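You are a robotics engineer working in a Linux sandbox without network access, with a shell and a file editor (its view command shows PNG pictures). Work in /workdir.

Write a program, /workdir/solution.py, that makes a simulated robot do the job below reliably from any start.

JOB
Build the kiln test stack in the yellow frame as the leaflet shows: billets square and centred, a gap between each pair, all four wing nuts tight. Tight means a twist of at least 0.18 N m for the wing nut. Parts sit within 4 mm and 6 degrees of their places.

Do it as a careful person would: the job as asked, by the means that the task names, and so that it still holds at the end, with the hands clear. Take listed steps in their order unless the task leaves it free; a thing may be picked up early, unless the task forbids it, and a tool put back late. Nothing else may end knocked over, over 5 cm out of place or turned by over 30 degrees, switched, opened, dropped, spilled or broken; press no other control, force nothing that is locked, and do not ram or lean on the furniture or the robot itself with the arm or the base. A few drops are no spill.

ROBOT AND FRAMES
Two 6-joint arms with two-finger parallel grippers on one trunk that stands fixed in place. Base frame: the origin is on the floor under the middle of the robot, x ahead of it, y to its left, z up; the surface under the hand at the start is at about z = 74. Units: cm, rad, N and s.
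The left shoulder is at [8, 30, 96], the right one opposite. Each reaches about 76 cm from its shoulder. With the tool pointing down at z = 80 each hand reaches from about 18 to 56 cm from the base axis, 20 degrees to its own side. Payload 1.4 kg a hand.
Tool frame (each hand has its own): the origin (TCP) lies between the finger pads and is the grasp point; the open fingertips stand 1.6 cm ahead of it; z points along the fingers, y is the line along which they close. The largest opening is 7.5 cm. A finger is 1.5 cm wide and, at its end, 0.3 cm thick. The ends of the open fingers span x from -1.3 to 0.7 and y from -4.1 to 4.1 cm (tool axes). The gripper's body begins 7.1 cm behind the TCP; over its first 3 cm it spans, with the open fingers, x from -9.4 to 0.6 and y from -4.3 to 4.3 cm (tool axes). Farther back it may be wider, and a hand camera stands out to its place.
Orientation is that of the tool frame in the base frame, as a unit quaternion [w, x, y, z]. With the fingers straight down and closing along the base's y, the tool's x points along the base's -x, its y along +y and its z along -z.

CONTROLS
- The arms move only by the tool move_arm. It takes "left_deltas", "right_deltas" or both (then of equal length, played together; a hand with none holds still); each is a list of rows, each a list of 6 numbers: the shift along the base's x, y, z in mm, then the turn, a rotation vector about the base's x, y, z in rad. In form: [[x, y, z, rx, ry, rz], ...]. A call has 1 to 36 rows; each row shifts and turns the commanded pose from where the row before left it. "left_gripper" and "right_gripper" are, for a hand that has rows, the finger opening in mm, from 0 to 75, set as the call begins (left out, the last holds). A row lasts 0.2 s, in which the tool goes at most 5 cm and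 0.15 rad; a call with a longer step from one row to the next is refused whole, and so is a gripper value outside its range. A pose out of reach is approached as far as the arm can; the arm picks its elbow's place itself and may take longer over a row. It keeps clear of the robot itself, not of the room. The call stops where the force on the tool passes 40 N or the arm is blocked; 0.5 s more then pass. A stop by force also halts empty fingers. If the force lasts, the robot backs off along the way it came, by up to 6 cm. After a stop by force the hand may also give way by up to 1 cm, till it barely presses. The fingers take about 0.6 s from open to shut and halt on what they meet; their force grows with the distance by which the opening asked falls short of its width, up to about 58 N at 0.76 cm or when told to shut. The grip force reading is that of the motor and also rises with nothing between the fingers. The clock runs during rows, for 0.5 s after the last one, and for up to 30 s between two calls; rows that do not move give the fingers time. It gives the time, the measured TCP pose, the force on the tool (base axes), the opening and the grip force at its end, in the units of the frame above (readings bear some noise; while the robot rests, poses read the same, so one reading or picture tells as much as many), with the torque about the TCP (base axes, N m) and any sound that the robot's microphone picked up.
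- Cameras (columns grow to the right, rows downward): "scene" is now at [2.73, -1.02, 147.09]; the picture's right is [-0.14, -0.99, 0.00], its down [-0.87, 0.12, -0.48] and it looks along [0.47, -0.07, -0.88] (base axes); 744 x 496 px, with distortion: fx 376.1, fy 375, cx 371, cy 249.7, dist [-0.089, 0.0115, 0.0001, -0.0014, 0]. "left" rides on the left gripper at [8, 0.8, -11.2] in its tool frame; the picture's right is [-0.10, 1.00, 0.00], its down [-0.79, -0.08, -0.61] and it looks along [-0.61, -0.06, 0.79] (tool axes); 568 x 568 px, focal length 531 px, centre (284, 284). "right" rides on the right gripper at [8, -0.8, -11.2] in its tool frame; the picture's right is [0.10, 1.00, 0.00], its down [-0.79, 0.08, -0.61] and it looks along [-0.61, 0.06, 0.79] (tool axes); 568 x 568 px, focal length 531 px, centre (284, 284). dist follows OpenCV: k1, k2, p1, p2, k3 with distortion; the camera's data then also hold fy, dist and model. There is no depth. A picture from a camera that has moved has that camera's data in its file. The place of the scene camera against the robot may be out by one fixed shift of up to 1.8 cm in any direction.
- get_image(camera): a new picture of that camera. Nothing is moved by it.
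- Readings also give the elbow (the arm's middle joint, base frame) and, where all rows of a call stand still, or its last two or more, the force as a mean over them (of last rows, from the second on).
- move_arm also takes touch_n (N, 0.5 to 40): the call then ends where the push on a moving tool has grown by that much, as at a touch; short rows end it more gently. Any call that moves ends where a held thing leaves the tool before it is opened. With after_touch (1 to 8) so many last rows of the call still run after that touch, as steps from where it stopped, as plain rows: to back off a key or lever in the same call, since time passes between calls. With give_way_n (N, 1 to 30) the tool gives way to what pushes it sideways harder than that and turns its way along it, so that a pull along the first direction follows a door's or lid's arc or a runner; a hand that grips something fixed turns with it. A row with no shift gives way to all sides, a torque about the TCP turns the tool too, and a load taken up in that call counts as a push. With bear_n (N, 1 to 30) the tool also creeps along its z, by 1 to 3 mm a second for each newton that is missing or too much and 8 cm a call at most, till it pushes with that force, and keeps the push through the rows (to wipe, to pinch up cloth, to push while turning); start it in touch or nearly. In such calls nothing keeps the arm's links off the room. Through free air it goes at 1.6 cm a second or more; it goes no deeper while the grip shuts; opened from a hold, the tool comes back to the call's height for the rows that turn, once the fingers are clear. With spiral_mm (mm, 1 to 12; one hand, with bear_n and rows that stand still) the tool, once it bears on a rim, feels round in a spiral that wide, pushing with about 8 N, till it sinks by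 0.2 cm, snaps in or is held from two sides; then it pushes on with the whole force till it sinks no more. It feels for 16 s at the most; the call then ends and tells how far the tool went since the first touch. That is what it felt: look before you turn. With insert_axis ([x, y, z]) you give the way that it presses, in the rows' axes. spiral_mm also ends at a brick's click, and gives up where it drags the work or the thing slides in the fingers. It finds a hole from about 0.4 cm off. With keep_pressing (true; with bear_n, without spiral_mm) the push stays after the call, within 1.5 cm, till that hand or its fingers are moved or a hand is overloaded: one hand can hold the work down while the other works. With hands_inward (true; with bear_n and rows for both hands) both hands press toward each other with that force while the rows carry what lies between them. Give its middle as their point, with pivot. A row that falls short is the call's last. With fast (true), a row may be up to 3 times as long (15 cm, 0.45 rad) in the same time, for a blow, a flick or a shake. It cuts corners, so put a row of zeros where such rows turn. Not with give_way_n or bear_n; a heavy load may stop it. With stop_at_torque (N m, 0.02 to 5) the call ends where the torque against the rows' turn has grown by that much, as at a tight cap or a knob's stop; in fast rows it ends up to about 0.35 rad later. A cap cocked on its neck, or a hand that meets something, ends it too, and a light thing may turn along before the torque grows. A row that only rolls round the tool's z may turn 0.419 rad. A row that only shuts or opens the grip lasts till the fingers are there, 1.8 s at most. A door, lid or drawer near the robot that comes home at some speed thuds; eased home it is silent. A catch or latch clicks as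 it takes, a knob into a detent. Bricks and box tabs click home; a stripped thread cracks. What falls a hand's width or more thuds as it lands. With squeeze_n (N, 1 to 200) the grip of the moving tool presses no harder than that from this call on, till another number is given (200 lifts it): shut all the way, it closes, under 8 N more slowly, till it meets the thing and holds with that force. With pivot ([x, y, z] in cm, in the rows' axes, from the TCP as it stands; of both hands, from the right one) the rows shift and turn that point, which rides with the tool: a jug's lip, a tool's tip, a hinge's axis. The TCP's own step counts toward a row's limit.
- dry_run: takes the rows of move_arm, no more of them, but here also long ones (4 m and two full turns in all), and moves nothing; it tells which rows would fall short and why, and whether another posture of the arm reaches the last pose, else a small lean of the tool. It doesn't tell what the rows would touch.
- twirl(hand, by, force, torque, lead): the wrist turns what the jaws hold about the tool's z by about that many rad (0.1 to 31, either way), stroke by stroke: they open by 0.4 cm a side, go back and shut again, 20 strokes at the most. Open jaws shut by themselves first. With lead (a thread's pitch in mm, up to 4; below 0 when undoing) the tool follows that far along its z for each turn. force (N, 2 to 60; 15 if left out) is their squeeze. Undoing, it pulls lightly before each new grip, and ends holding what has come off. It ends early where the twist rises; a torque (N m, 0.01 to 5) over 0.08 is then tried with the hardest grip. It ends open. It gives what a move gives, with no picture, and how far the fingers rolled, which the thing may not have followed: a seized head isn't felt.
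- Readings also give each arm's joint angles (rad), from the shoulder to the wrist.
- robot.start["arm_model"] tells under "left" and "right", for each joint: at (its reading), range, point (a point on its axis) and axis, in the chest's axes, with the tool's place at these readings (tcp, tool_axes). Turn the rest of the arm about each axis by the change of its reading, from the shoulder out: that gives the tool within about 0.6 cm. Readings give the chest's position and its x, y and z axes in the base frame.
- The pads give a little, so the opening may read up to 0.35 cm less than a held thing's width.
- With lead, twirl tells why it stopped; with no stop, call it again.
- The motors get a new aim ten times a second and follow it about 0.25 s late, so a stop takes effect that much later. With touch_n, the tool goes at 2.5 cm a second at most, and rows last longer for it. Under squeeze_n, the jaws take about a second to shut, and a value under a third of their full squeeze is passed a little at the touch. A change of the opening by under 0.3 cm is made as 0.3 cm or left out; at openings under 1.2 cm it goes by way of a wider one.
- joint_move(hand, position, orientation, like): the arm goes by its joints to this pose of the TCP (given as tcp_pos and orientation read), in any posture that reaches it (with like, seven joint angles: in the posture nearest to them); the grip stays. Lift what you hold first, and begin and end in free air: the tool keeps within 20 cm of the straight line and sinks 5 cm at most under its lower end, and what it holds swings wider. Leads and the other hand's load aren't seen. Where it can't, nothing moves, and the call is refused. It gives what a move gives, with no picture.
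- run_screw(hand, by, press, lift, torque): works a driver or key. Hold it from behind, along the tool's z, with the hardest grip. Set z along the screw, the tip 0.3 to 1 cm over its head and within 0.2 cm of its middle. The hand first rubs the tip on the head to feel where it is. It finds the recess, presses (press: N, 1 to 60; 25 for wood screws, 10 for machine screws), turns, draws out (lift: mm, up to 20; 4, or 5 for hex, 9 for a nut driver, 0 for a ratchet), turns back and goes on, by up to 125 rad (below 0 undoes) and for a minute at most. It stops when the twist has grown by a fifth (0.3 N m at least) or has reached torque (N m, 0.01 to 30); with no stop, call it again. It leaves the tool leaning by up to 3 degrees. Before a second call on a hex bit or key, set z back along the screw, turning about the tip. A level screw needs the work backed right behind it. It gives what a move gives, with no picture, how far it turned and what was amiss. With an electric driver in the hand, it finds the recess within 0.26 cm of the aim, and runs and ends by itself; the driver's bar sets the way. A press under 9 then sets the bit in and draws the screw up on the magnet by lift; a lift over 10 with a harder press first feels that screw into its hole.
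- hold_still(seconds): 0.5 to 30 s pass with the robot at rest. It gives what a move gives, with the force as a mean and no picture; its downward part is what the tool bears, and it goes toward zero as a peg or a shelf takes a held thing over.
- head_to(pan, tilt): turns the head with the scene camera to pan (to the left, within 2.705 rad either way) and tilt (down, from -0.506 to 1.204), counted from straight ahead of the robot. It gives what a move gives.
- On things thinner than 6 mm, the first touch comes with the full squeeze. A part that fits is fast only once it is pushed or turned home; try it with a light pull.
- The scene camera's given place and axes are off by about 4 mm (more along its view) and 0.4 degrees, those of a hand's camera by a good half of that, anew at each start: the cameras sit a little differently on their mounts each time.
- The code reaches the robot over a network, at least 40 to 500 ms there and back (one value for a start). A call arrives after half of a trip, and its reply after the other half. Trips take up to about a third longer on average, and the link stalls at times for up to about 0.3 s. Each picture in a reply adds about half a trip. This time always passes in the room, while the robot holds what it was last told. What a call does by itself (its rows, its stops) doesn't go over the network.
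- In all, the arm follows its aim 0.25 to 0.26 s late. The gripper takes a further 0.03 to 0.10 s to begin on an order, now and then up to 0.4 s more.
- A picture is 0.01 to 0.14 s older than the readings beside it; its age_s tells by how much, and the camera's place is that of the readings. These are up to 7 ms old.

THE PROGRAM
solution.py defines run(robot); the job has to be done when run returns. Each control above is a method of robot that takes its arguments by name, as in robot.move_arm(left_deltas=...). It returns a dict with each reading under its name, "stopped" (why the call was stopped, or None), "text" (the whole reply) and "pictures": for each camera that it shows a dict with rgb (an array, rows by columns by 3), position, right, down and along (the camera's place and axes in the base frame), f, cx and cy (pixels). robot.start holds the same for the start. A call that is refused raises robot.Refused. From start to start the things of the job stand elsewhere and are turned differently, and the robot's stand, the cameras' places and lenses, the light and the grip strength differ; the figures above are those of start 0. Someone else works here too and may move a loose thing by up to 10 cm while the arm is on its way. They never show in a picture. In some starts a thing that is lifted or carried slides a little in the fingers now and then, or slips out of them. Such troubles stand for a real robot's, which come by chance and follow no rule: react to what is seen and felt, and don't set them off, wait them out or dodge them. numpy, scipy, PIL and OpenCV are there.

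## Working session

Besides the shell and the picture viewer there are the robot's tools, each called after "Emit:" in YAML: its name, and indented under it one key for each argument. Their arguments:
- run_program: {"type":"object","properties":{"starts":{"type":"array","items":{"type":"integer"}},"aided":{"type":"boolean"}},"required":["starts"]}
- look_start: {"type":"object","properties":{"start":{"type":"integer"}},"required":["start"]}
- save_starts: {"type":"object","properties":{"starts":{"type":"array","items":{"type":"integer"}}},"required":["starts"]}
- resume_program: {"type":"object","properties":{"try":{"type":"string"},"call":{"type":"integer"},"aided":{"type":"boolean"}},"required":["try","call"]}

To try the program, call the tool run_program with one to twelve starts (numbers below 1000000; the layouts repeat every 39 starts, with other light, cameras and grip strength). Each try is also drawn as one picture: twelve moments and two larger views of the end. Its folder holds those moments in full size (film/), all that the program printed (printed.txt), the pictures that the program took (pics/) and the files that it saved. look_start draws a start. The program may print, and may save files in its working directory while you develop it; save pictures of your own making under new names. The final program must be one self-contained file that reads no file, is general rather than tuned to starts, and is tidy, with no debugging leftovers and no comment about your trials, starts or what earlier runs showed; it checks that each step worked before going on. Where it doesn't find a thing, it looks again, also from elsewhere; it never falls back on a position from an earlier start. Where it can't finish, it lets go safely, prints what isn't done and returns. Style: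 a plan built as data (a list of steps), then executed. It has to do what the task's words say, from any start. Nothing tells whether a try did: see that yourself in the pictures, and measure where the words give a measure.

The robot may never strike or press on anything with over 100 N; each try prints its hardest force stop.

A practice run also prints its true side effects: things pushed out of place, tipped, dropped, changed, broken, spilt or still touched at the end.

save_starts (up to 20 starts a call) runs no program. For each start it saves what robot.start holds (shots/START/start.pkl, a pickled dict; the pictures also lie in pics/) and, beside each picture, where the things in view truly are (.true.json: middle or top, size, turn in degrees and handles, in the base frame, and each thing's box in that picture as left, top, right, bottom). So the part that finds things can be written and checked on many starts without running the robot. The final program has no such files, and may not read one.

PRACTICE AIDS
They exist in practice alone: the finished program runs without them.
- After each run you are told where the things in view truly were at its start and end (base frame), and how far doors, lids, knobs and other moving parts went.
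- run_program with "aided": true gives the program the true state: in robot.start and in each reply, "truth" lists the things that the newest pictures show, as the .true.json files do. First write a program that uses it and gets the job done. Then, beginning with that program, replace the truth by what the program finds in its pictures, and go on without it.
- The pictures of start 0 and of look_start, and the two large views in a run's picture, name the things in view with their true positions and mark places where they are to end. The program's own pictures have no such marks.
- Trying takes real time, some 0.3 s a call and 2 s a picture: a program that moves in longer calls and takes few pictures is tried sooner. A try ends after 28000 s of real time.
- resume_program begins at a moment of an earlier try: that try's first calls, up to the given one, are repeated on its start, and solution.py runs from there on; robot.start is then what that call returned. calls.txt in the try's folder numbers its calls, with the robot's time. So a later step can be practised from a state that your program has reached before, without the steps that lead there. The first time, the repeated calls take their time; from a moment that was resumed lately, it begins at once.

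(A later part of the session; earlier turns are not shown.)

```bash
cd /workdir; cat src/b_shapes.py src/c_vision.py
```

```text
# ---------------------------------------------------------------- the things of the job

TABLE = 74.0
PLATE = (10.5, 11.5, 0.6)           # half length, half width, thickness
RAIL = (9.8, 1.1, 2.6)              # half length, half width, top
LABEL = (-10.0, -8.4, 4.5)          # from x, to x, half width
ROD_X, ROD_Y, ROD_RADIUS, ROD_TOP = 8.2, 7.0, 0.4, 16.3
THREAD = 1.8
HOLE_RADIUS = 0.5
BILLET = (20.0, 5.2)
PAINT, PAINTS = 0.8, ("red", "green", "blue")
STRIP = (19.6, 2.2)
HEIGHT = {"red": 3.0, "green": 2.4, "blue": 1.8, "sticker": 1.6, "bar": 1.8, "nut": 2.2}
HUB = (0.86, 0.71, 1.04)            # radius below, radius above, height
BORE = 0.41
WING = [(0.82, 0.27), (1.7, 0.6), (2.0, 1.25), (2.0, 1.9), (1.7, 2.2), (1.22, 2.1), (0.71, 1.04)]
WING_HALF = 0.2
NUT_SPAN = 4.0


class Shape:
    """Boxes (two corners), upright posts (x, y, two heights, two radii), rings (x, y, z,
    radius, side seen from), painted lines on a top face and wings (outlines in x and z)."""

    def __init__(self, boxes=(), posts=(), rings=(), lines=(), wings=()):
        self.boxes = np.array(boxes, float).reshape(-1, 2, 3)
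        self.posts, self.rings, self.lines, self.wings = posts, rings, lines, wings
        bodies = [list(itertools.product(*box.T)) for box in self.boxes]
        bodies += [np.vstack([(x, y, z0) + r0 * circle(12), (x, y, z1) + r1 * circle(12)]) for x, y, z0, z1, r0, r1 in posts]
        bodies += [np.vstack([wing - WING_HALF * Y, wing + WING_HALF * Y]) for wing in wings]
        self.solids = np.array([(np.min(body, 0), np.max(body, 0)) for body in bodies])
        self.hulls = [np.unique(ConvexHull(body).equations.round(5), axis=0) for body in bodies]

    def segments(self, eye):
        for box in self.boxes:
            facing = np.array([eye < box[0], eye > box[1]])
            for axis, i, j in itertools.product(range(3), (0, 1), (0, 1)):
                u, v = (axis + 1) % 3, (axis + 2) % 3
                if facing[i, u] or facing[j, v]:
                    ends = box.copy()
                    ends[:, u], ends[:, v] = box[i, u], box[j, v]
                    yield ends
        for x, y, z0, z1, r0, r1 in self.posts:
            side = unit(np.cross(Z, eye - (x, y, 0)))
            for sign in (-1, 1):
                yield np.array([(x, y, z0) + sign * r0 * side, (x, y, z1) + sign * r1 * side])
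        for line in self.lines:
            if eye[2] > line[0][2]:
                yield np.array(line, float)
        for wing in self.wings:
            middle = np.mean(wing, 0)
            for a, b in zip(wing, wing[1:]):
                outward = np.cross(b - a, Y)
                rim_shows = (outward @ (eye - a)) * (outward @ (a - middle)) > 0
                for y in (-WING_HALF, WING_HALF):
                    if rim_shows or (eye[1] - y) * y > 0:
                        yield np.array([a + y * Y, b + y * Y])

    def outline(self, eye, step):
        """Points on the edges that face the eye, with their directions."""
        points, tangents = [], []
        for a, b in self.segments(eye):
            count = max(2, int(norm(b - a) / step))
            points.append(a + (b - a) * ((np.arange(count) + 0.5) / count)[:, None])
            tangents.append(np.tile(unit(b - a), (count, 1)))
        for x, y, z, radius, side in self.rings:
            if (eye[2] - z) * side >= 0:
                outward = circle(max(8, int(9 * radius / step)))
                points.append((x, y, z) + radius * outward)
                tangents.append(np.cross(Z, outward))
        return np.vstack(points), np.vstack(tangents)


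def block(length, width, low, high, x=0.0, y=0.0):
    return (x - length / 2, y - width / 2, low), (x + length / 2, y + width / 2, high)


def frame_shape():
    x0, x1, half = LABEL
    label = [(x0, -half, PLATE[2]), (x0, half, PLATE[2]), (x1, half, PLATE[2]), (x1, -half, PLATE[2])]
    rods = [(sx * ROD_X, sy * ROD_Y) for sx in (-1, 1) for sy in (-1, 1)]
    return Shape(
        boxes=[block(2 * PLATE[0], 2 * PLATE[1], 0, PLATE[2])]
        + [block(2 * RAIL[0], 2 * RAIL[1], PLATE[2], RAIL[2], y=side * ROD_Y) for side in (-1, 1)],
        posts=[(x, y, low, high, ROD_RADIUS, ROD_RADIUS) for x, y in rods
               for low, high in ((RAIL[2], ROD_TOP - THREAD), (ROD_TOP - THREAD, ROD_TOP - 0.1))],
        rings=[(x, y, ROD_TOP, ROD_RADIUS - 0.1, 1) for x, y in rods],
        lines=list(zip(label, label[1:] + label[:1])))


def billet_shape(height):
    x, y = BILLET[0] / 2 - PAINT, BILLET[1] / 2
    return Shape(boxes=[block(*BILLET, -height / 2, height / 2)],
                 lines=[[(end * x, -y, height / 2), (end * x, y, height / 2)] for end in (-1, 1)])


def strip_shape(height):
    return Shape(boxes=[block(*STRIP, -height / 2, height / 2)],
                 rings=[(end * ROD_X, 0, height / 2, HOLE_RADIUS, 1) for end in (-1, 1)])


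def nut_shape():
    low, high, height = HUB
    return Shape(posts=[(0, 0, 0, height, low, high)],
                 rings=[(0, 0, 0, low, 0), (0, 0, height, high, 0), (0, 0, 0, BORE, -1), (0, 0, height, BORE, 1)],
                 wings=[np.array([(side * r, 0, z) for r, z in WING]) for side in (-1, 1)])


class Fingertips:
    """The outline of both fingers' ends in the tool frame, as a hand camera sees it."""

    hulls = ()
    CORNERS = np.array([(0.57, 0.01, 1.48), (0.65, 0.26, 1.49), (-0.47, 0.01, 1.47),
                        (-1.73, 0.0, 0.05), (0.64, 0.71, -0.95), (-3.94, 0.15, -2.42)])

    def __init__(self, opening):
        self.opening = opening

    def outline(self, eye, step):
        points, tangents = [], []
        for side, (i, j, count) in itertools.product((-1, 1), ((0, 1, 4), (0, 2, 7), (2, 3, 10), (1, 4, 16), (3, 5, 8))):
            a, b = (self.CORNERS[[i, j]] + Y * self.opening / 2) * (1, side, 1)
            points.append(a + (b - a) * ((np.arange(count) + 0.5) / count)[:, None])
            tangents.append(np.tile(unit(b - a), (count, 1)))
        return np.vstack(points), np.vstack(tangents)


SHAPES = {"frame": frame_shape(), "nut": nut_shape(),
          **{kind: billet_shape(HEIGHT[kind]) for kind in ("red", "green", "blue")},
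          **{kind: strip_shape(HEIGHT[kind]) for kind in ("sticker", "bar")}}
ON_EDGE = {kind: Shape(boxes=[shape.boxes[0][:, [0, 2, 1]]]) for kind, shape in SHAPES.items() if kind not in ("frame", "nut")}
NUT_CORNERS = np.vstack([HUB[0] * circle(24), HUB[2] * Z + HUB[1] * circle(24),
                         [(side * r, y, z) for r, z in WING for side in (-1, 1) for y in (-WING_HALF, WING_HALF)]])
FINGER_ENDS = np.array([(x, y, 1.5) for x in (-0.47, 0.63) for y in (-0.27, 0.27)])     # shut, in the tool frame
NUT_ANY_WAY = Shape(boxes=[block(3.6, 3.6, 0, 2.2)])


class Thing:
    """A part, or something in the way. A long part's x runs along it, from its middle.
    A nut's origin is the middle of its underside, and its x runs along the wings."""

    def __init__(self, kind, T, shape=None):
        self.kind, self.T, self.shape = kind, T, shape or SHAPES[kind]
        self.placed = self.fallen = False

    def distance(self, points):
        """Distance of the points from this thing, below 0 inside it."""
        local = carry(inverse(self.T), points)
        nearest = np.inf
        for low, high in self.shape.solids:
            outside = np.abs(local - (low + high) / 2) - (high - low) / 2
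            inside = np.minimum(outside.max(-1), 0)
            nearest = np.minimum(nearest, np.sqrt((np.maximum(outside, 0) ** 2).sum(-1)) + inside)
        return nearest

    def covers(self, eye, points, margin=0.0):
        """Which of the points this thing hides from the eye."""
        into = inverse(self.T)
        start = carry(into, points)
        way = carry(into, eye) - start
        hidden = np.zeros(len(points), bool)
        for planes in self.shape.hulls:
            normals = planes[:, :3].T
            outside = start @ normals + planes[:, 3] + 0.01 - margin * (1 - np.abs(normals[2]))
            rate = way @ normals
            crossing = -outside / np.where(np.abs(rate) < 1e-9, 1e-9, rate)
            enter, leave = np.where(rate <= -1e-9, crossing, 0).max(1), np.where(rate > -1e-9, crossing, 1).min(1)
            hidden |= np.maximum(enter, 0) < leave
        return hidden


def is_strip(part):
    return part.kind in ("sticker", "bar")


def width_of(part):
    return NUT_SPAN if part.kind == "nut" else 2 * part.shape.boxes[0, 1, 1]


def height_of(part):
    return HEIGHT["nut"] if part.kind == "nut" else 2 * part.shape.boxes[0, 1, 2]


def corners_of(part):
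    return NUT_CORNERS if part.kind == "nut" else np.array(list(itertools.product(*part.shape.boxes[0].T)))


def is_on_edge(part):
    return part.shape is ON_EDGE.get(part.kind)


def lies_low(T):
    """Whether a part at this pose is on the table, not on the frame."""
    return T[2, 3] < TABLE + RAIL[2] + 0.4


# ---------------------------------------------------------------- pictures

class View:
    """A picture with the pose of its camera and a mask of what the robot hides in it."""

    def __init__(self, picture):
        self.rgb = np.asarray(picture["rgb"], np.float32)
        axes = np.array([picture["right"], picture["down"], picture["along"]]).T
        self.T = pose(picture["position"], Rotation.from_matrix(axes).as_matrix())
        self.focal = np.array([picture["f"], picture.get("fy", picture["f"])])
        self.centre = np.array([picture["cx"], picture["cy"]]) - 0.5
        self.dist = np.array(picture.get("dist", np.zeros(5)), float)
        self.hidden = np.zeros(self.rgb.shape[:2], np.uint8)
        self.smooth = cv2.GaussianBlur(self.rgb, (0, 0), 0.7)
        self.floor = 0.15 * float(np.percentile(self.rgb, 90))
        self.edge_maps, self.materials = {}, {}

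    def project(self, points):
        local = carry(inverse(self.T), points)
        xy = local[..., :2] / np.maximum(local[..., 2:], 0.5)
        if self.dist.any():
            k1, k2, p1, p2, k3 = self.dist
            x, y = xy[..., 0], xy[..., 1]
            r2 = np.minimum(x * x + y * y, 2.5)
            radial = 1 + r2 * (k1 + r2 * (k2 + r2 * k3))
            xy = np.stack([x * radial + 2 * p1 * x * y + p2 * (r2 + 2 * x * x),
                           y * radial + p1 * (r2 + 2 * y * y) + 2 * p2 * x * y], -1)
        return xy * self.focal + self.centre

    def rays(self, pixels):
        xy = (np.asarray(pixels, float).reshape(-1, 1, 2) - self.centre) / self.focal
        xy = cv2.undistortPoints(xy, np.eye(3), self.dist).reshape(-1, 2)
        return np.c_[xy, np.ones(len(xy))] @ self.T[:3, :3].T

    def on_level(self, pixels, z):
        rays, eye = self.rays(pixels), self.T[:3, 3]
        return eye + rays * ((z - eye[2]) / np.minimum(rays[:, 2:], -1e-3))

    def shows(self, points, margin=3):
        pixels = self.project(points)
        limit = np.array(self.hidden.shape[::-1]) - 1 - margin
        inside = ((pixels >= margin) & (pixels <= limit)).all(-1)
        inside &= (points - self.T[:3, 3]) @ self.T[:3, 2] > 2
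        return inside & (look_up(self.hidden, pixels) == 0)

    def paint(self, mask, corners):
        """Marks in a mask what the convex body with these corners covers."""
        if ((corners - self.T[:3, 3]) @ self.T[:3, 2]).max() > 1:
            cv2.fillConvexPoly(mask, cv2.convexHull(np.rint(self.project(corners)).astype(np.int32)), 1)

    def covered_by(self, things):
        """A mask of what some things cover."""
        mask = np.zeros_like(self.hidden)
        for thing in things:
            for solid in thing.shape.solids:
                self.paint(mask, carry(thing.T, list(itertools.product(*solid.T))))
        return mask

    def pixel_motion(self, points):
        """How the pixels of these points move as the points move (N x 2 x 3)."""
        here = self.project(points)
        return np.stack([(self.project(points + 0.01 * axis) - here) / 0.01 for axis in (X, Y, Z)], -1)

    def edge_map(self, blur):
        """Edge direction as a doubled angle, scaled from 0 (no edge) to 1 (clear edge)."""
        if blur not in self.edge_maps:
            if blur == 0:
                tone = np.log(self.smooth + self.floor)
                gx, gy = (cv2.Sobel(tone, cv2.CV_32F, *order, scale=0.125) for order in ((1, 0), (0, 1)))
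                xx, yy, xy = (gx * gx).sum(2), (gy * gy).sum(2), (gx * gy).sum(2)
                found = np.dstack([xx - yy, 2 * xy]) / (xx + yy + 0.07 ** 2)[..., None]
                found[self.hidden > 0] = 0
            else:
                found = cv2.GaussianBlur(self.edge_map(0), (0, 0), blur)
            self.edge_maps[blur] = found
        return self.edge_maps[blur]


def look_up(image, pixels):
    columns = np.clip(np.rint(pixels[..., 0]).astype(int), 0, image.shape[1] - 1)
    rows = np.clip(np.rint(pixels[..., 1]).astype(int), 0, image.shape[0] - 1)
    return image[rows, columns]


def interpolate(image, pixels):
    pixels = pixels.astype(np.float32)
    return cv2.remap(image, pixels[..., 0], pixels[..., 1], cv2.INTER_LINEAR, borderMode=cv2.BORDER_REPLICATE)


# ---------------------------------------------------------------- fitting shapes to edges

def sliding(thing, along, across, angle):
    """Covariance of a thing that may slide and turn on a level support."""
    axes = np.kron(np.eye(2), turn(Z * yaw_of(thing.T)))
    return axes @ spread((along, across, 0), (0, 0, angle)) @ axes.T


def is_upright(part):
    return part.T[2, 2] > 0.9


def spinning(thing, angle, axis=2):
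    """Covariance of a thing that may turn about one of its own axes."""
    twist = np.r_[0, 0, 0, angle * thing.T[:3, axis]]
    return np.outer(twist, twist)


def moving(shift):
    """Covariance of a thing that may be off by about this shift, either way."""
    twist = np.r_[shift, 0, 0, 0]
    return np.outer(twist, twist)


def rocking(nut):
    """Covariance of a resting nut's lean: on its side it can roll and nod."""
    return (spinning(nut, 0.1) + spinning(nut, 0.04, 0)) * (not is_upright(nut))


class Edges:
    """The edge points of one thing that a view should show."""

    def __init__(self, view, thing, others, spacing=5.0):
        eye = view.T[:3, 3]
        local_eye = carry(inverse(thing.T), eye)
        step = spacing * max(norm(local_eye), 8.0) / view.focal[0]
        points, tangents = thing.shape.outline(local_eye, step)
        points, tangents = carry(thing.T, points), tangents @ thing.T[:3, :3].T
        keep = view.shows(points)
        for other in {thing, *others}:
            keep[keep] = ~other.covers(eye, points[keep], 0.0 if other is thing else 0.08)
        self.view, self.thing, self.points = view, thing, points[keep]
        self.crosswise = np.abs(tangents[keep] @ thing.T[:3, 0]) < 0.7
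        self.pixels = view.project(self.points)
        self.motion = view.pixel_motion(self.points)
        self.along = unit(np.einsum("nij,nj->ni", self.motion, tangents[keep]))
        self.across = self.along[:, ::-1] * [1, -1]

    def jacobian(self, nodes):
        """Pixel motion per twist of each free camera or thing (N x 2 x 6 per node)."""
        result = np.zeros((len(self.points), 2, 6 * len(nodes)))
        for i, node in enumerate(nodes):
            sign = 1 if node is self.thing else -1 if node is self.view else 0
            if sign:
                arm = self.points - node.T[:3, 3]
                result[:, :, 6 * i:6 * i + 3] = sign * self.motion
                result[:, :, 6 * i + 3:6 * i + 6] = sign * np.cross(arm[:, None, :], self.motion)
        return result

    def agreement(self, blur, moves=0.0):
        """How well the picture's edges run along these, for each set of pixel moves."""
        nx, ny = self.across.T
        found = look_up(self.view.edge_map(blur), self.pixels + moves)
        return found[..., 0] * (nx * nx - ny * ny) + found[..., 1] * 2 * nx * ny

    def measure(self, reach):
        """Offset across each edge point to the picture's nearby edge, and its trust."""
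        if not len(self.points):
            return np.zeros(0), np.zeros(0)
        offsets = np.arange(-reach - 1.5, reach + 1.6, 0.5)
        line = self.pixels[:, None] + offsets[None, :, None] * self.across[:, None]
        colours = sum(interpolate(self.view.smooth, line + side * self.along[:, None]) for side in (-1, 0, 1)) / 3
        slope = np.linalg.norm(colours[:, 2:] - colours[:, :-2], axis=2)
        contrast = slope / (colours[:, 1:-1].mean(2) + self.view.floor)
        before, middle, after = slope[:, :-2], slope[:, 1:-1], slope[:, 2:]
        trust = contrast[:, 1:-1] ** 2 / (contrast[:, 1:-1] ** 2 + 0.08 ** 2)
        trust *= (middle >= before) & (middle > after)
        appeal = trust * np.sqrt(middle) * np.exp(-0.5 * (offsets[2:-2] / (0.7 * reach)) ** 2)
        pick = np.arange(len(line)), appeal.argmax(1)
        bend = np.minimum(before[pick] - 2 * middle[pick] + after[pick], -1e-6)
        fraction = np.clip(0.25 * (before[pick] - after[pick]) / bend, -0.25, 0.25)
        return offsets[2:-2][pick[1]] + fraction, trust[pick]


class Fit:
    """Moves free cameras and things till the modelled edges lie on those in the pictures.

    free maps each camera or thing that may move to the covariance of its present pose.
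    """

    def __init__(self, views, things, free, screens=(), spacing=5.0):
        self.views, self.things, self.spacing = views, things, spacing
        self.screens = [*things, *screens]
        self.nodes = list(free)
        self.start = [node.T.copy() for node in self.nodes]
        size = 6 * len(free)
        self.prior = np.zeros((size, size))
        for i, covariance in enumerate(free.values()):
            self.prior[6 * i:6 * i + 6, 6 * i:6 * i + 6] = covariance + 1e-10 * np.eye(6)
        self.matched, self.covariance = {}, self.prior
        self.due = {thing: np.zeros(2) for thing in things}
        for edges in self.edges(spacing):
            self.due[edges.thing] += len(edges.points), edges.crosswise.sum()

    def edges(self, spacing):
        return [Edges(view, thing, self.screens, spacing) for view in self.views for thing in self.things]

    def moved(self):
        return np.concatenate([twist_between(T, node.T) for T, node in zip(self.start, self.nodes)])

    def move(self, twists):
        for node, twist in zip(self.nodes, twists.reshape(-1, 6)):
            node.T = nudged(node.T, twist)

    def search(self, sigmas=2.5):
        """Grid search along the three ways of moving that shift the edges most."""
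        root = np.linalg.cholesky(self.prior)
        limit = None
        while limit is None or limit > 2:
            sets = [edges for edges in self.edges(2 * self.spacing) if len(edges.points)]
            if not sets:
                break
            jacobians = [edges.jacobian(self.nodes) @ root for edges in sets]
            normal = np.vstack([np.einsum("ni,nij->nj", e.across, j) for e, j in zip(sets, jacobians)])
            power, ways = np.linalg.eigh(normal.T @ normal / len(normal))
            pixels, ways = np.sqrt(np.maximum(power[-3:], 1e-9)), ways[:, -3:]
            reach = np.minimum(sigmas * pixels, limit or np.inf)
            pitch = max(1.0, (np.prod(np.maximum(reach, reach.max() / 8)) / 700) ** (1 / 3))
            axes = [np.arange(-int(r / pitch), int(r / pitch) + 1) * pitch / p for r, p in zip(reach, pixels)]
            grid = np.stack(np.meshgrid(*axes), -1).reshape(-1, 3) @ ways.T
            blur = round(0.7 * pitch, 0)
            score = sum(e.agreement(blur, np.einsum("nij,gj->gni", j, grid, optimize=True)).sum(1)
                        for e, j in zip(sets, jacobians))
            total = grid + np.linalg.solve(root, self.moved())
            self.move(root @ grid[np.argmax(score * np.exp(-0.01 * (total ** 2).sum(1)))])
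            limit = min(2.5 * pitch, 0.6 * reach.max()) if pitch > 1 else 0
        return self

    def refine(self, reaches=(6, 4, 3, 2, 1.5)):
        stiffness = np.linalg.inv(self.prior)
        for reach in reaches:
            sets = self.edges(self.spacing)
            measured = [edges.measure(reach) for edges in sets]
            offset, trust = (np.concatenate(part) for part in zip(*measured))
            rows = np.vstack([np.einsum("ni,nij->nj", e.across, e.jacobian(self.nodes)) for e in sets])
            step, moved = np.zeros(len(stiffness)), self.moved()
            for scale in (reach, reach / 2, reach / 3):
                weight = trust / (1 + ((offset - rows @ step) / scale) ** 2) ** 2 / 1.5 ** 2
                information = rows.T @ (rows * weight[:, None])
                step = np.linalg.solve(information + stiffness, rows.T @ (weight * offset) - stiffness @ moved)
            self.move(step)
        self.matched = {thing: np.zeros(4) for thing in self.things}
        for edges, (offset, trust) in zip(sets, measured):
            found = (trust > 0.3) & (np.abs(offset) < 1.2)
            self.matched[edges.thing] += found.sum(), len(found), found[edges.crosswise].sum(), edges.crosswise.sum()
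        self.covariance = np.linalg.inv(information + stiffness)
        return self

    def best(self, starts, enough, *things):
        """Searches and refines from up to so many starts, till the support is enough. Keeps the best."""
        random, root = np.random.default_rng(0), np.linalg.cholesky(self.prior)
        results = []
        for start in range(starts):
            for node, T in zip(self.nodes, self.start):
                node.T = T
            if start:
                self.move(root @ random.normal(0, 1, len(root)))
            support, _ = self.search(3).refine().support(*things)
            surprise = norm(np.linalg.solve(root, self.moved())) ** 2
            results.append((support - 0.002 * surprise, [node.T for node in self.nodes], self.matched, self.covariance))
            if results[-1][0] > enough:
                break
        _, poses, self.matched, self.covariance = max(results, key=lambda result: result[0])
        for node, T in zip(self.nodes, poses):
            node.T = T
        return self

    def support(self, *things):
        """The share of the expected edge points that were found, and how many that is.

        The long edges of a part that has slid along itself still fit, so its ends must show too.
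        Edges that the fit has moved out of sight are still expected."""
        things = things or self.things
        found, expected, found_across, expected_across = sum(self.matched[thing] for thing in things)
        expected, expected_across = np.maximum((expected, expected_across), 0.85 * sum(self.due[thing] for thing in things))
        return min(found / max(expected, 1), 0.25 + (found_across + 3) / (expected_across + 3)), int(found)
```

```bash
cd /workdir; cat src/d_finding.py src/f_room.py
```

```text
# ---------------------------------------------------------------- finding things by colour

def between(value, low, high, soft=0.05):
    return np.clip(np.minimum(value - low, high - value) / (2 * soft) + 0.5, 0, 1)


def materials(view):
    """For each material a picture of how much each pixel looks like it, from 0 to 1."""
    if view.materials:
        return view.materials
    tone = np.log(cv2.GaussianBlur(view.rgb, (0, 0), 0.9) + 4)
    light, red, blue = tone[..., 1], tone[..., 0] - tone[..., 1], tone[..., 2] - tone[..., 1]
    green = -(red + blue) / 2
    mat = (green > 0.08) & (red < 0.05) & (blue < 0.05) & (view.hidden == 0)
    usual = np.median(green[mat]) if mat.sum() > 2000 else 0.2
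    share = cv2.GaussianBlur(mat.astype(np.float32), (0, 0), 20)
    level = np.median(light[mat]) if mat.sum() > 2000 else np.median(light) - 0.3
    light = light - (cv2.GaussianBlur(light * mat, (0, 0), 20) + 0.02 * level) / (share + 0.02)
    view.materials = {
        "table": between(green, 0.5 * usual, 5, 0.03) * between(red, -2, 0.1),
        "yellow": between(red, 0.1, 0.7) * between(blue, -5, -0.68),
        "wood": between(red, 0.1, 0.72) * between(blue, -0.62, -0.08) * between(light, 0.0, 5, 0.1),
        "red": between(red - 0.5 * np.abs(blue), 0.6, 5),
        "green": between(green, usual + 0.1, 5) * between(red, -3, 0.05),
        "blue": between(red, -3, 0.1) * between(blue, 0.28, 5),
        "sticker": between(red, -0.03, 0.29) * between(blue, -0.2, 0.09) * between(light, 0.35, 5, 0.15),
        "paper": between(red, -0.11, 0.3) * between(tone[..., 1] - level, -0.3, 5, 0.15),
        "bar": between(red, -0.13, 0.32) * between(blue, -0.05, 0.45) * between(light, -5, -0.1, 0.15),
    }
    return view.materials


def patterns(kind):
    """Patches (material, weight, x, y, length, width) that make up a thing's top face."""
    if kind == "frame":
        length, width = 2 * PLATE[0], 2 * PLATE[1]
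        return [("yellow", 1.0, 0, 0, length, width)] + [
            ("yellow", -0.25, x, y, dx, dy) for s in (-1, 1)
            for x, y, dx, dy in ((s * (length / 2 + 1.5), 0, 2, width), (0, s * (width / 2 + 1.5), length, 2))]
    if kind == "leaflet":
        return [("paper", 0.5, 1, 0, 2, 42), ("paper", 0.5, 5, 0, 10, 46), ("paper", -0.8, -1.5, 0, 2, 42)]
    if kind in ("sticker", "bar"):
        length, width = STRIP
        return [(kind, 1.0, 0, 0, length, width - 0.4)] + [
            patch for s in (-1, 1) for patch in ((kind, -0.4, 0, s * (width / 2 + 1.8), length, 1.0),
                                                 (kind, -0.1, s * (length / 2 + 1.0), 0, 1.5, width))]
    length, width = BILLET
    return [("wood", 0.5, 0, 0, length - 2, width - 0.4)] + [
        (kind, 0.35, s * (length / 2 - PAINT / 2), 0, PAINT, width - 0.6) for s in (-1, 1)]


def candidates(view, kind, top, area, count, yaws, cell=0.25, known=()):
    """Likely places (score, x, y, yaw) of a thing whose top face lies level at height top.

    area is (x, y, radius). The picture is warped to a plan view for each yaw and the
    thing's patches are summed over it."""
    looks = materials(view)
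    size = 2 * int((area[2] + 14) / cell) + 1
    line = (np.arange(size) - size // 2) * cell
    gx, gy = np.meshgrid(line, line)
    ground = np.dstack([gx + area[0], gy + area[1], np.full_like(gx, top)])
    pixels, seen = view.project(ground), view.shows(ground, 0)
    parts = patterns(kind)
    free = view.covered_by(known) == 0
    plans = {name: np.where(seen, interpolate((looks[name] * free).astype(np.float32), pixels), np.float32(0.3))
             for name in {part[0] for part in parts}}
    best, best_yaw = np.full((size, size), -1, np.float32), np.zeros((size, size))
    for yaw in yaws:
        warp = cv2.getRotationMatrix2D((size // 2, size // 2), np.degrees(yaw), 1)
        turned = {name: cv2.warpAffine(plan, warp, (size, size)) for name, plan in plans.items()}
        score = np.zeros((size, size), np.float32)
        for name, weight, x, y, length, width in parts:
            mean = cv2.blur(turned[name], (int(length / cell) | 1, int(width / cell) | 1))
            score += weight * np.roll(mean, (-round(y / cell), -round(x / cell)), (0, 1))
        score = cv2.warpAffine(score, warp, (size, size), flags=cv2.WARP_INVERSE_MAP | cv2.INTER_LINEAR)
        best_yaw[score > best] = yaw
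        best = np.maximum(best, score)
    best[np.hypot(gx, gy) > area[2]] = -1
    found = []
    for _ in range(count):
        at = np.unravel_index(best.argmax(), best.shape)
        x, y, yaw = gx[at], gy[at], best_yaw[at]
        found.append((float(best[at]), x + area[0], y + area[1], yaw))
        along, across = (gx - x) * np.cos(yaw) + (gy - y) * np.sin(yaw), (gy - y) * np.cos(yaw) - (gx - x) * np.sin(yaw)
        best[(np.abs(along) < 14) & (np.abs(across) < (2.2 if kind in ("sticker", "bar") else 4.5))] = -1
    return found


def has_other_paint(view, part):
    """Whether the ends of a billet show the colour of another kind."""
    if part.kind not in PAINTS:
        return False
    length, width, height = part.shape.boxes[0, 1]
    ends = carry(part.T, list(itertools.product(np.array([-1, 1]) * (length - PAINT / 2), np.linspace(-0.8, 0.8, 9) * width, [height])))
    pixels = view.project(ends)[view.shows(ends)]
    shown = {kind: look_up(materials(view)[kind], pixels).sum() for kind in PAINTS}
    note("paint", part.kind, part.T[:2, 3], len(pixels), *shown.values())
    return max(shown.values()) > 2 * shown[part.kind] + 3


def slide_to_hole(view, part):
    """Slides a strip along itself till its nearer hole lies on the dark spot that shows there. Tells whether it had to."""
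    if not is_strip(part) or is_on_edge(part):
        return False
    shifts = np.arange(-2.4, 2.41, 0.03)
    hole = (np.sign(carry(inverse(part.T), view.T[:3, 3])[0]) * ROD_X, 0, HEIGHT[part.kind] / 2)
    rings = carry(part.T, hole + shifts[:, None, None] * X + np.multiply.outer((0.8, 1.28), HOLE_RADIUS * circle(24))[:, None])
    inside, outside = (interpolate(view.smooth, view.project(ring)).mean(2) + 0.1 * view.floor for ring in rings)
    darkness = np.clip(np.log(outside / inside) / 0.35, -1, 1) * view.shows(rings, 1).all(0)
    scores = np.convolve(darkness.mean(1), np.ones(5) / 5, "same")
    shift = shifts[scores.argmax()]
    note("hole", scores.max(), shift)
    found = scores.max() > 0.13 + 0.12 * abs(shift) and abs(shift) > 0.1
    if found:
        part.T = shifted(part.T, shift * part.T[:3, 0])
    return found


def overlaps(thing, others):
    middles = carry(thing.T, part_spheres(thing)[:, :3])
    return any(other.distance(middles).min() < 0.2 for other in others if other.kind != "leaflet")


YAWS = np.arange(0, np.pi, np.pi / 60)


def flat_guesses(view, kind, count, known, area):
    """Parts of a kind that may lie flat on the table, by colour and then by edges: (merit, support, part)."""
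    guesses = []
    for score, x, y, yaw in candidates(view, kind, TABLE + HEIGHT[kind], area, count, YAWS, 1 / 3, known):
        if score > (0.35 if kind in ("sticker", "bar") else 0.55):
            part = Thing(kind, flat(x, y, TABLE + HEIGHT[kind] / 2, yaw))
            support, points = Fit([view], [part], {part: sliding(part, 1.0, 0.4, 0.04)}, known, spacing=3).best(3, 0.85).support()
            note("candidate", kind, score, support, points, part.T)
            if points > 30 and score + support > 1.28:
                guesses.append((support + 0.5 * score, support, part))
    return guesses


def tumbling(part, eye, size):
    """Covariance of a part that may lie anyhow, its distance from the eye being least sure."""
    ray = np.r_[unit(part.T[:3, 3] - eye), 0, 0, 0]
    return size ** 2 * (sliding(part, 1.0, 0.5, 0.06) + np.outer(ray, ray) * 2.5 ** 2 + spinning(part, 0.24, 0) + spinning(part, 0.13, 1))


def is_borne(part, things, slack):
    """Whether a part rests on the table or on some of the things, rather than in the air or under the table."""
    spheres = part_spheres(part)
    gap = clearance(carry(part.T, spheres[:, :3]), spheres[:, 3], [thing for thing in things if thing.kind != "leaflet"])
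    return lowest_of(part.T, corners_of(part)) > TABLE - slack and gap < slack


def fallen_guesses(view, kind, count, known, area):
    """Like flat_guesses, for a part that may lie on its edge, aslant or on other things."""
    guesses, eye = [], view.T[:3, 3]
    paper = [thing for thing in known if thing.kind == "leaflet"]
    for top in TABLE + HEIGHT[kind] + np.array([1, 5, 10]):
        for (score, x, y, yaw), shape in itertools.product(candidates(view, kind, top, area, count, YAWS, 1 / 3, paper), (SHAPES[kind], ON_EDGE[kind])):
            part = Thing(kind, flat(x, y, top - shape.boxes[0, 1, 2], yaw), shape)
            if score > 0.25 and not any(other.kind == kind and norm(np.subtract(*view.project(np.array([other.T[:3, 3], part.T[:3, 3]])))) < 6 for other in known):
                support, points = Fit([view], [part], {part: tumbling(part, eye, 1)}, known, spacing=3).best(5, 0.92).support()
                note("fallen", kind, is_on_edge(part), score, support, points, part.T[:3, 3], np.degrees(turn_vector(flat(0, 0, 0, -yaw_of(part.T))[:3, :3] @ part.T[:3, :3])))
                part.fallen = True
                if points > 60 and score + support > 1.2 and is_borne(part, known, 0.04 * norm(part.T[:3, 3] - eye)):
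                    guesses.append((support + 0.5 * score - 0.04, support, part))
    return guesses


def likeness(view, kind, known):
    """How much each pixel looks like a part of a kind, from -1 to 1. What known things cover tells less."""
    looks = materials(view)
    own = looks[kind] if kind in ("sticker", "bar") else np.maximum(looks[kind], looks["wood"])
    own = np.where(view.covered_by([thing for thing in known if thing.kind != "frame"]) > 0, own - 0.7, 2 * own - 1)
    return cv2.GaussianBlur(own.astype(np.float32), (0, 0), 1.0)


def skin(half):
    """Points spread over the faces of a box, and for each the normal times its share of the area."""
    lines = [(np.arange(count) + 0.5) / count * 2 - 1 for count in (16, 4, 3)]
    points, normals = [], []
    for axis, side in itertools.product(range(3), (-1, 1)):
        face = list(itertools.product(*lines[:axis], [side], *lines[axis + 1:]))
        points += face
        normals += [side * np.eye(3)[axis] * half.prod() / half[axis] / len(face)] * len(face)
    return np.array(points) * half, np.array(normals)


def cover_colours(part, views, known):
    """Moves a part till its silhouettes cover as much of its colours, and as little else, as they can."""
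    random, maps = np.random.default_rng(0), [likeness(view, part.kind, known) for view in views]
    body, normals = skin(part.shape.boxes[0, 1])
    mean, doubt = np.zeros(6), tumbling(part, views[0].T[:3, 3], 1.4)
    for _ in range(16):
        twists = random.multivariate_normal(mean, doubt, 300)
        turns = (Rotation.from_rotvec(twists[:, 3:]).as_matrix() @ part.T[:3, :3]).swapaxes(1, 2)
        points = body @ turns + (part.T[:3, 3] + twists[:, :3])[:, None]
        scores = -20 * np.maximum(TABLE - points[..., 2].min(1), 0)
        for view, own in zip(views, maps):
            rays = points - view.T[:3, 3]
            areas = np.abs((normals @ turns * rays).sum(2)) / np.linalg.norm(rays, axis=2) ** 3 * norm(part.T[:3, 3] - view.T[:3, 3]) ** 2
            scores += (areas * view.shows(points) * look_up(own, view.project(points))).sum(1)
        best = twists[np.argsort(-scores)[:30]]
        mean, doubt = best.mean(0), 0.3 * doubt + np.cov(best.T)
    part.T = nudged(part.T, mean)


def locate(part, views, known):
    """Fits a part that may lie anyhow to several views at once. Gives the support and the part as found."""
    results = []
    for shape, roll in [(SHAPES[part.kind], roll) for roll in (0, 0.45, -0.45)] + [(ON_EDGE[part.kind], 0)]:
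        guess, cameras = Thing(part.kind, flat(*part.T[:3, 3], yaw_of(part.T)) @ pose(R=turn(X * roll)), shape), [view.T for view in views]
        cover_colours(guess, views, known)
        doubt = spread(0.4, 0.035) + sliding(guess, 0.8, 0, 0) + spinning(guess, 0.1, 0)
        fit = Fit(views, [guess], {guess: doubt, **{view: spread(0.08, 0.001) for view in views}}, known, spacing=4).best(7, 0.9)
        for view, T in zip(views, cameras):
            view.T = T
        note("located", part.kind, is_on_edge(guess), roll, fit.support(), guess.T[:3, 3], np.degrees(turn_vector(flat(0, 0, 0, -yaw_of(guess.T))[:3, :3] @ guess.T[:3, :3])))
        results.append((fit.support()[0] * is_borne(guess, known, 0.7), guess))
    support, guess = max(results, key=lambda result: result[0])
    quarters = round(tip_of(guess.T) / (np.pi / 2))
    on_edge = is_on_edge(guess) != bool(quarters % 2)
    found = Thing(part.kind, guess.T @ pose(R=turn(-X * quarters * np.pi / 2)), ON_EDGE[part.kind] if on_edge else None)
    found.fallen = on_edge or np.abs(carry(found.T, corners_of(found))[::2, 2] - TABLE).max() > 0.45
    if not found.fallen:
        found.T = flat(*found.T[:2, 3], TABLE + HEIGHT[part.kind] / 2, yaw_of(found.T))
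    return support, found


class TablePlan:
    """The table top as the scene camera shows it, on a grid."""

    CELL = 0.25

    def __init__(self, view, known, table=None):
        self.view = view
        gx, gy = np.meshgrid(np.arange(12, 95, self.CELL), np.arange(-95, 95, self.CELL), indexing="ij")
        self.ground = np.dstack([gx, gy, np.full_like(gx, TABLE)])
        covered = cv2.dilate(view.covered_by(known), np.ones((5, 5), np.uint8)) | cv2.dilate(view.hidden, np.ones((7, 7), np.uint8))
        pixels = view.project(self.ground)
        self.colours = interpolate(view.smooth, pixels)
        self.seen = view.shows(self.ground, 0) & (look_up(covered, pixels) == 0)
        self.low, self.high = self.extent(pixels, table)

    def extent(self, pixels, table):
        """The corners of the green top. With those from an earlier view, a mat on a nearby table is left out."""
        green = self.seen & (interpolate(materials(self.view)["table"].astype(np.float32), pixels) > 0.5)
        green = cv2.morphologyEx(green.astype(np.uint8), cv2.MORPH_OPEN, np.ones((9, 9), np.uint8))
        _, labels, stats, _ = cv2.connectedComponentsWithStats(green)
        pieces = 1 + np.flatnonzero(stats[1:, cv2.CC_STAT_AREA] * self.CELL ** 2 > 60)
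        points = self.ground[np.isin(labels, pieces)][:, :2]
        if table:
            points = np.vstack([points[np.abs(points[:, 1] - (table.low[1] + table.high[1]) / 2) < 72], table.low, table.high])
        return points.min(0), points.max(0)

    def on_table(self, points, margin=0.0):
        return ((points[..., :2] > self.low + margin) & (points[..., :2] < self.high - margin)).all(-1)

    def mean(self, values, where, size):
        window = (int(size / self.CELL) | 1,) * 2
        share = cv2.blur(where.astype(np.float32), window)
        return cv2.blur((values * where).astype(np.float32), window) / np.maximum(share, 1e-3)

    def spots(self):
        """Small spots that stand out from the table around them: (score, place), the best first."""
        seen = self.seen & self.on_table(self.ground, 1.0)
        tone = np.log(self.colours + 6)
        change = np.zeros_like(tone)
        plain = seen
        for _ in range(2):
            change = tone - np.dstack([self.mean(tone[..., i], plain, 7) for i in range(3)])
            plain = seen & (np.abs(change).max(2) < 0.2)
        bright = np.maximum(change[..., 0], 2 * (change[..., 0] - change[..., 1]))
        odd = np.clip(bright / 0.4 - 0.4, 0, 1) + 0.3 * np.clip(-change[..., 1] / 0.3 - 0.5, 0, 1)
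        odd *= seen & (self.mean(plain, seen, 7) > 0.3)
        inner, outer = (self.mean(odd, np.ones_like(seen), size) * size ** 2 for size in (4, 9))
        score = inner - 0.6 * (outer - inner)
        found = []
        while len(found) < 8 and score.max() > 0.4:
            at = np.unravel_index(score.argmax(), score.shape)
            near = np.linalg.norm(self.ground - self.ground[at], axis=2)
            middle = np.average(self.ground[near < 3], 0, odd[near < 3])
            found.append((float(score[at]), self.view.on_level(self.view.project(middle), TABLE + 1.0)[0]))
            score[near < 3.5] = 0
        return found


def find_leaflet(view, frame):
    """The leaflet, which leans back from its foot behind the frame."""
    x, y, _ = frame.T[:3, 3]
    score, x, y, yaw = candidates(view, "leaflet", TABLE, (x + 26, y, 18), 1, np.linspace(-0.15, 0.15, 13), cell=0.5)[0]
    supports = {}
    for aside in np.arange(-12, 12.1, 2):
        T = flat(x, y, TABLE, yaw) @ pose(aside * Y, turn(Y * 0.42))
        sheet = Thing("leaflet", T, Shape(boxes=[((0, -21, 0), (0.1, 21, 30.5))]))
        supports[sheet] = Fit([view], [sheet], {sheet: spread((0.5, 1.2, 0), (0, 0.02, 0.03))}, [frame], spacing=3).best(2, 0.85).support()[0]
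    T = max(supports, key=supports.get).T
    note("leaflet", score, max(supports.values()), T[:3, 3] - (x, y, TABLE), np.degrees(yaw), np.degrees(yaw_of(T)))
    return Thing("leaflet", T, Shape(boxes=[((-0.3, -21.5, 0), (2, 21.5, 31.5))])) if score > 0.2 else None


# ---------------------------------------------------------------- keeping clear

PLATFORM = (-9, -44, 80), (14.2, 44, 89.6)
# The robot's platform and mast, with the distance that its controller keeps from them.
BODY = Thing("body", pose(), Shape(boxes=[((-11, -45.5, 76), (17.05, 45.5, 89.6)), ((-9, -8, 80), (7, 8, 160))]))


def part_spheres(thing):
    """Spheres that fill a part, in its own frame."""
    if thing.kind == "nut":
        return np.array([(0, 0, 0.7, 0.9), (-1.4, 0, 1.5, 0.7), (1.4, 0, 1.5, 0.7)])
    half = thing.shape.boxes[0, 1]
    radius = half.min()
    across = np.linspace(-1, 1, 3 if half[1:].max() > 2 else 2)[:, None] * (half[1:] - radius)
    return np.array([(x, y, z, radius) for x in np.linspace(-1, 1, 15) * (half[0] - 0.7 * radius) for y, z in across])


def clearance(middles, radii, things, table=True):
    """The least gap between each set of spheres and the things."""
    gap = (middles[..., 2] - radii - TABLE).min(-1) if table else np.full(middles.shape[:-2], 10.0)
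    low, high = middles.reshape(-1, 3).min(0) - 8, middles.reshape(-1, 3).max(0) + 8
    for thing in things:
        solids = thing.shape.solids
        corners = carry(thing.T, list(itertools.product(*zip(solids[:, 0].min(0), solids[:, 1].max(0)))))
        if (corners.max(0) > low).all() and (corners.min(0) < high).all():
            reach = radii[:, None] + 3
            near = ((middles > corners.min(0) - reach) & (middles < corners.max(0) + reach)).all(-1)
            gaps = np.full(near.shape, 3.0)
            gaps[near] = thing.distance(middles[near]) - np.broadcast_to(radii, near.shape)[near]
            gap = np.minimum(gap, gaps.min(-1))
    return np.minimum(gap, 3.0)


def arm_clearance(arm, Q, things, opening=None, load=None, table=True):
    """The least gap of the arm at each posture; load is a part and its pose in the tool."""
    local = hand_spheres(arm.opening if opening is None else opening)
    if load:
        spheres = part_spheres(load[0])
        local = np.vstack([local, np.c_[carry(load[1], spheres[:, :3]), spheres[:, 3]]])
    body_gap = clearance(*arm.spheres(Q, local, true=False), [BODY], table=False)
    return np.minimum(clearance(*arm.spheres(Q, local), things, table), np.maximum(body_gap, 4 * body_gap - 1.2))


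def route(arm, goal, things, margin=1.8, opening=None):
    """Postures through which the arm gets to the goal clear of all things, or None."""
    load = (arm.held, arm.grip) if arm.held else None

    def gaps(Q):
        return arm_clearance(arm, Q, things, opening, load)

    ends = np.array([arm.q, goal])
    end_gaps, end_places = gaps(ends), arm.tool(ends)[:, :3, 3]

    def free(a, b):
        Q = a + (b - a) * np.linspace(0, 1, int(np.abs(b - a).max() / 0.03) + 3)[:, None]
        travel = np.linalg.norm(arm.tool(Q)[:, None, :3, 3] - end_places, axis=2)
        needed = np.minimum(margin, (end_gaps - 0.15 + margin / 12 * travel).min(1))
        return all((gaps(Q[i::3]) >= needed[i::3]).all() for i in (1, 2, 0))

    if free(*ends):
        return [goal]
    random = np.random.default_rng(0)
    share = random.uniform(-0.1, 1.1, (500, 1))
    stops = ends[0] + (ends[1] - ends[0]) * np.clip(share + random.normal(0, 0.15, (500, 6)), 0, 1)
    stops += random.normal((0, -0.6, 0, -0.5, 0, 0), (0.6, 0.7, 0.8, 0.7, 0.3, 0.6), (500, 6)) * random.uniform(0.1, 0.7, (500, 1))
    lifted, reached = arm.solve([raised(T, up) for T in arm.tool(ends) for up in (3, 6, 10, 14)], np.repeat(ends, 4, 0))
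    stops = np.clip(np.vstack([stops, lifted[reached]]), *arm.limits.T)
    T = arm.tool(stops)
    stops = stops[(stops[:, 2] > STRAIGHT_ELBOW) & (T[:, 2, 2] < -0.45) & (T[:, 2, 3] < 108) & (gaps(stops) > margin)]

    def length(a, b):
        return np.linalg.norm((a - b) * (1, 1, 0.8, 0.6, 0.5, 0.4), axis=-1)

    stops = stops[np.argsort(length(stops, ends[0]) + length(stops, ends[1]))][:150]
    leaving, arriving = [], []
    for stop in stops:
        leaves, arrives = free(ends[0], stop), free(stop, goal)
        if leaves and arrives:
            return [stop, goal]
        pairs = [(stop, other) for other in arriving[:4]] if leaves else [(other, stop) for other in leaving[:4]] if arrives else []
        for a, b in pairs:
            if free(a, b):
                return [a, b, goal]
        if leaves or arrives:
            (leaving if leaves else arriving).append(stop)
    return None
```

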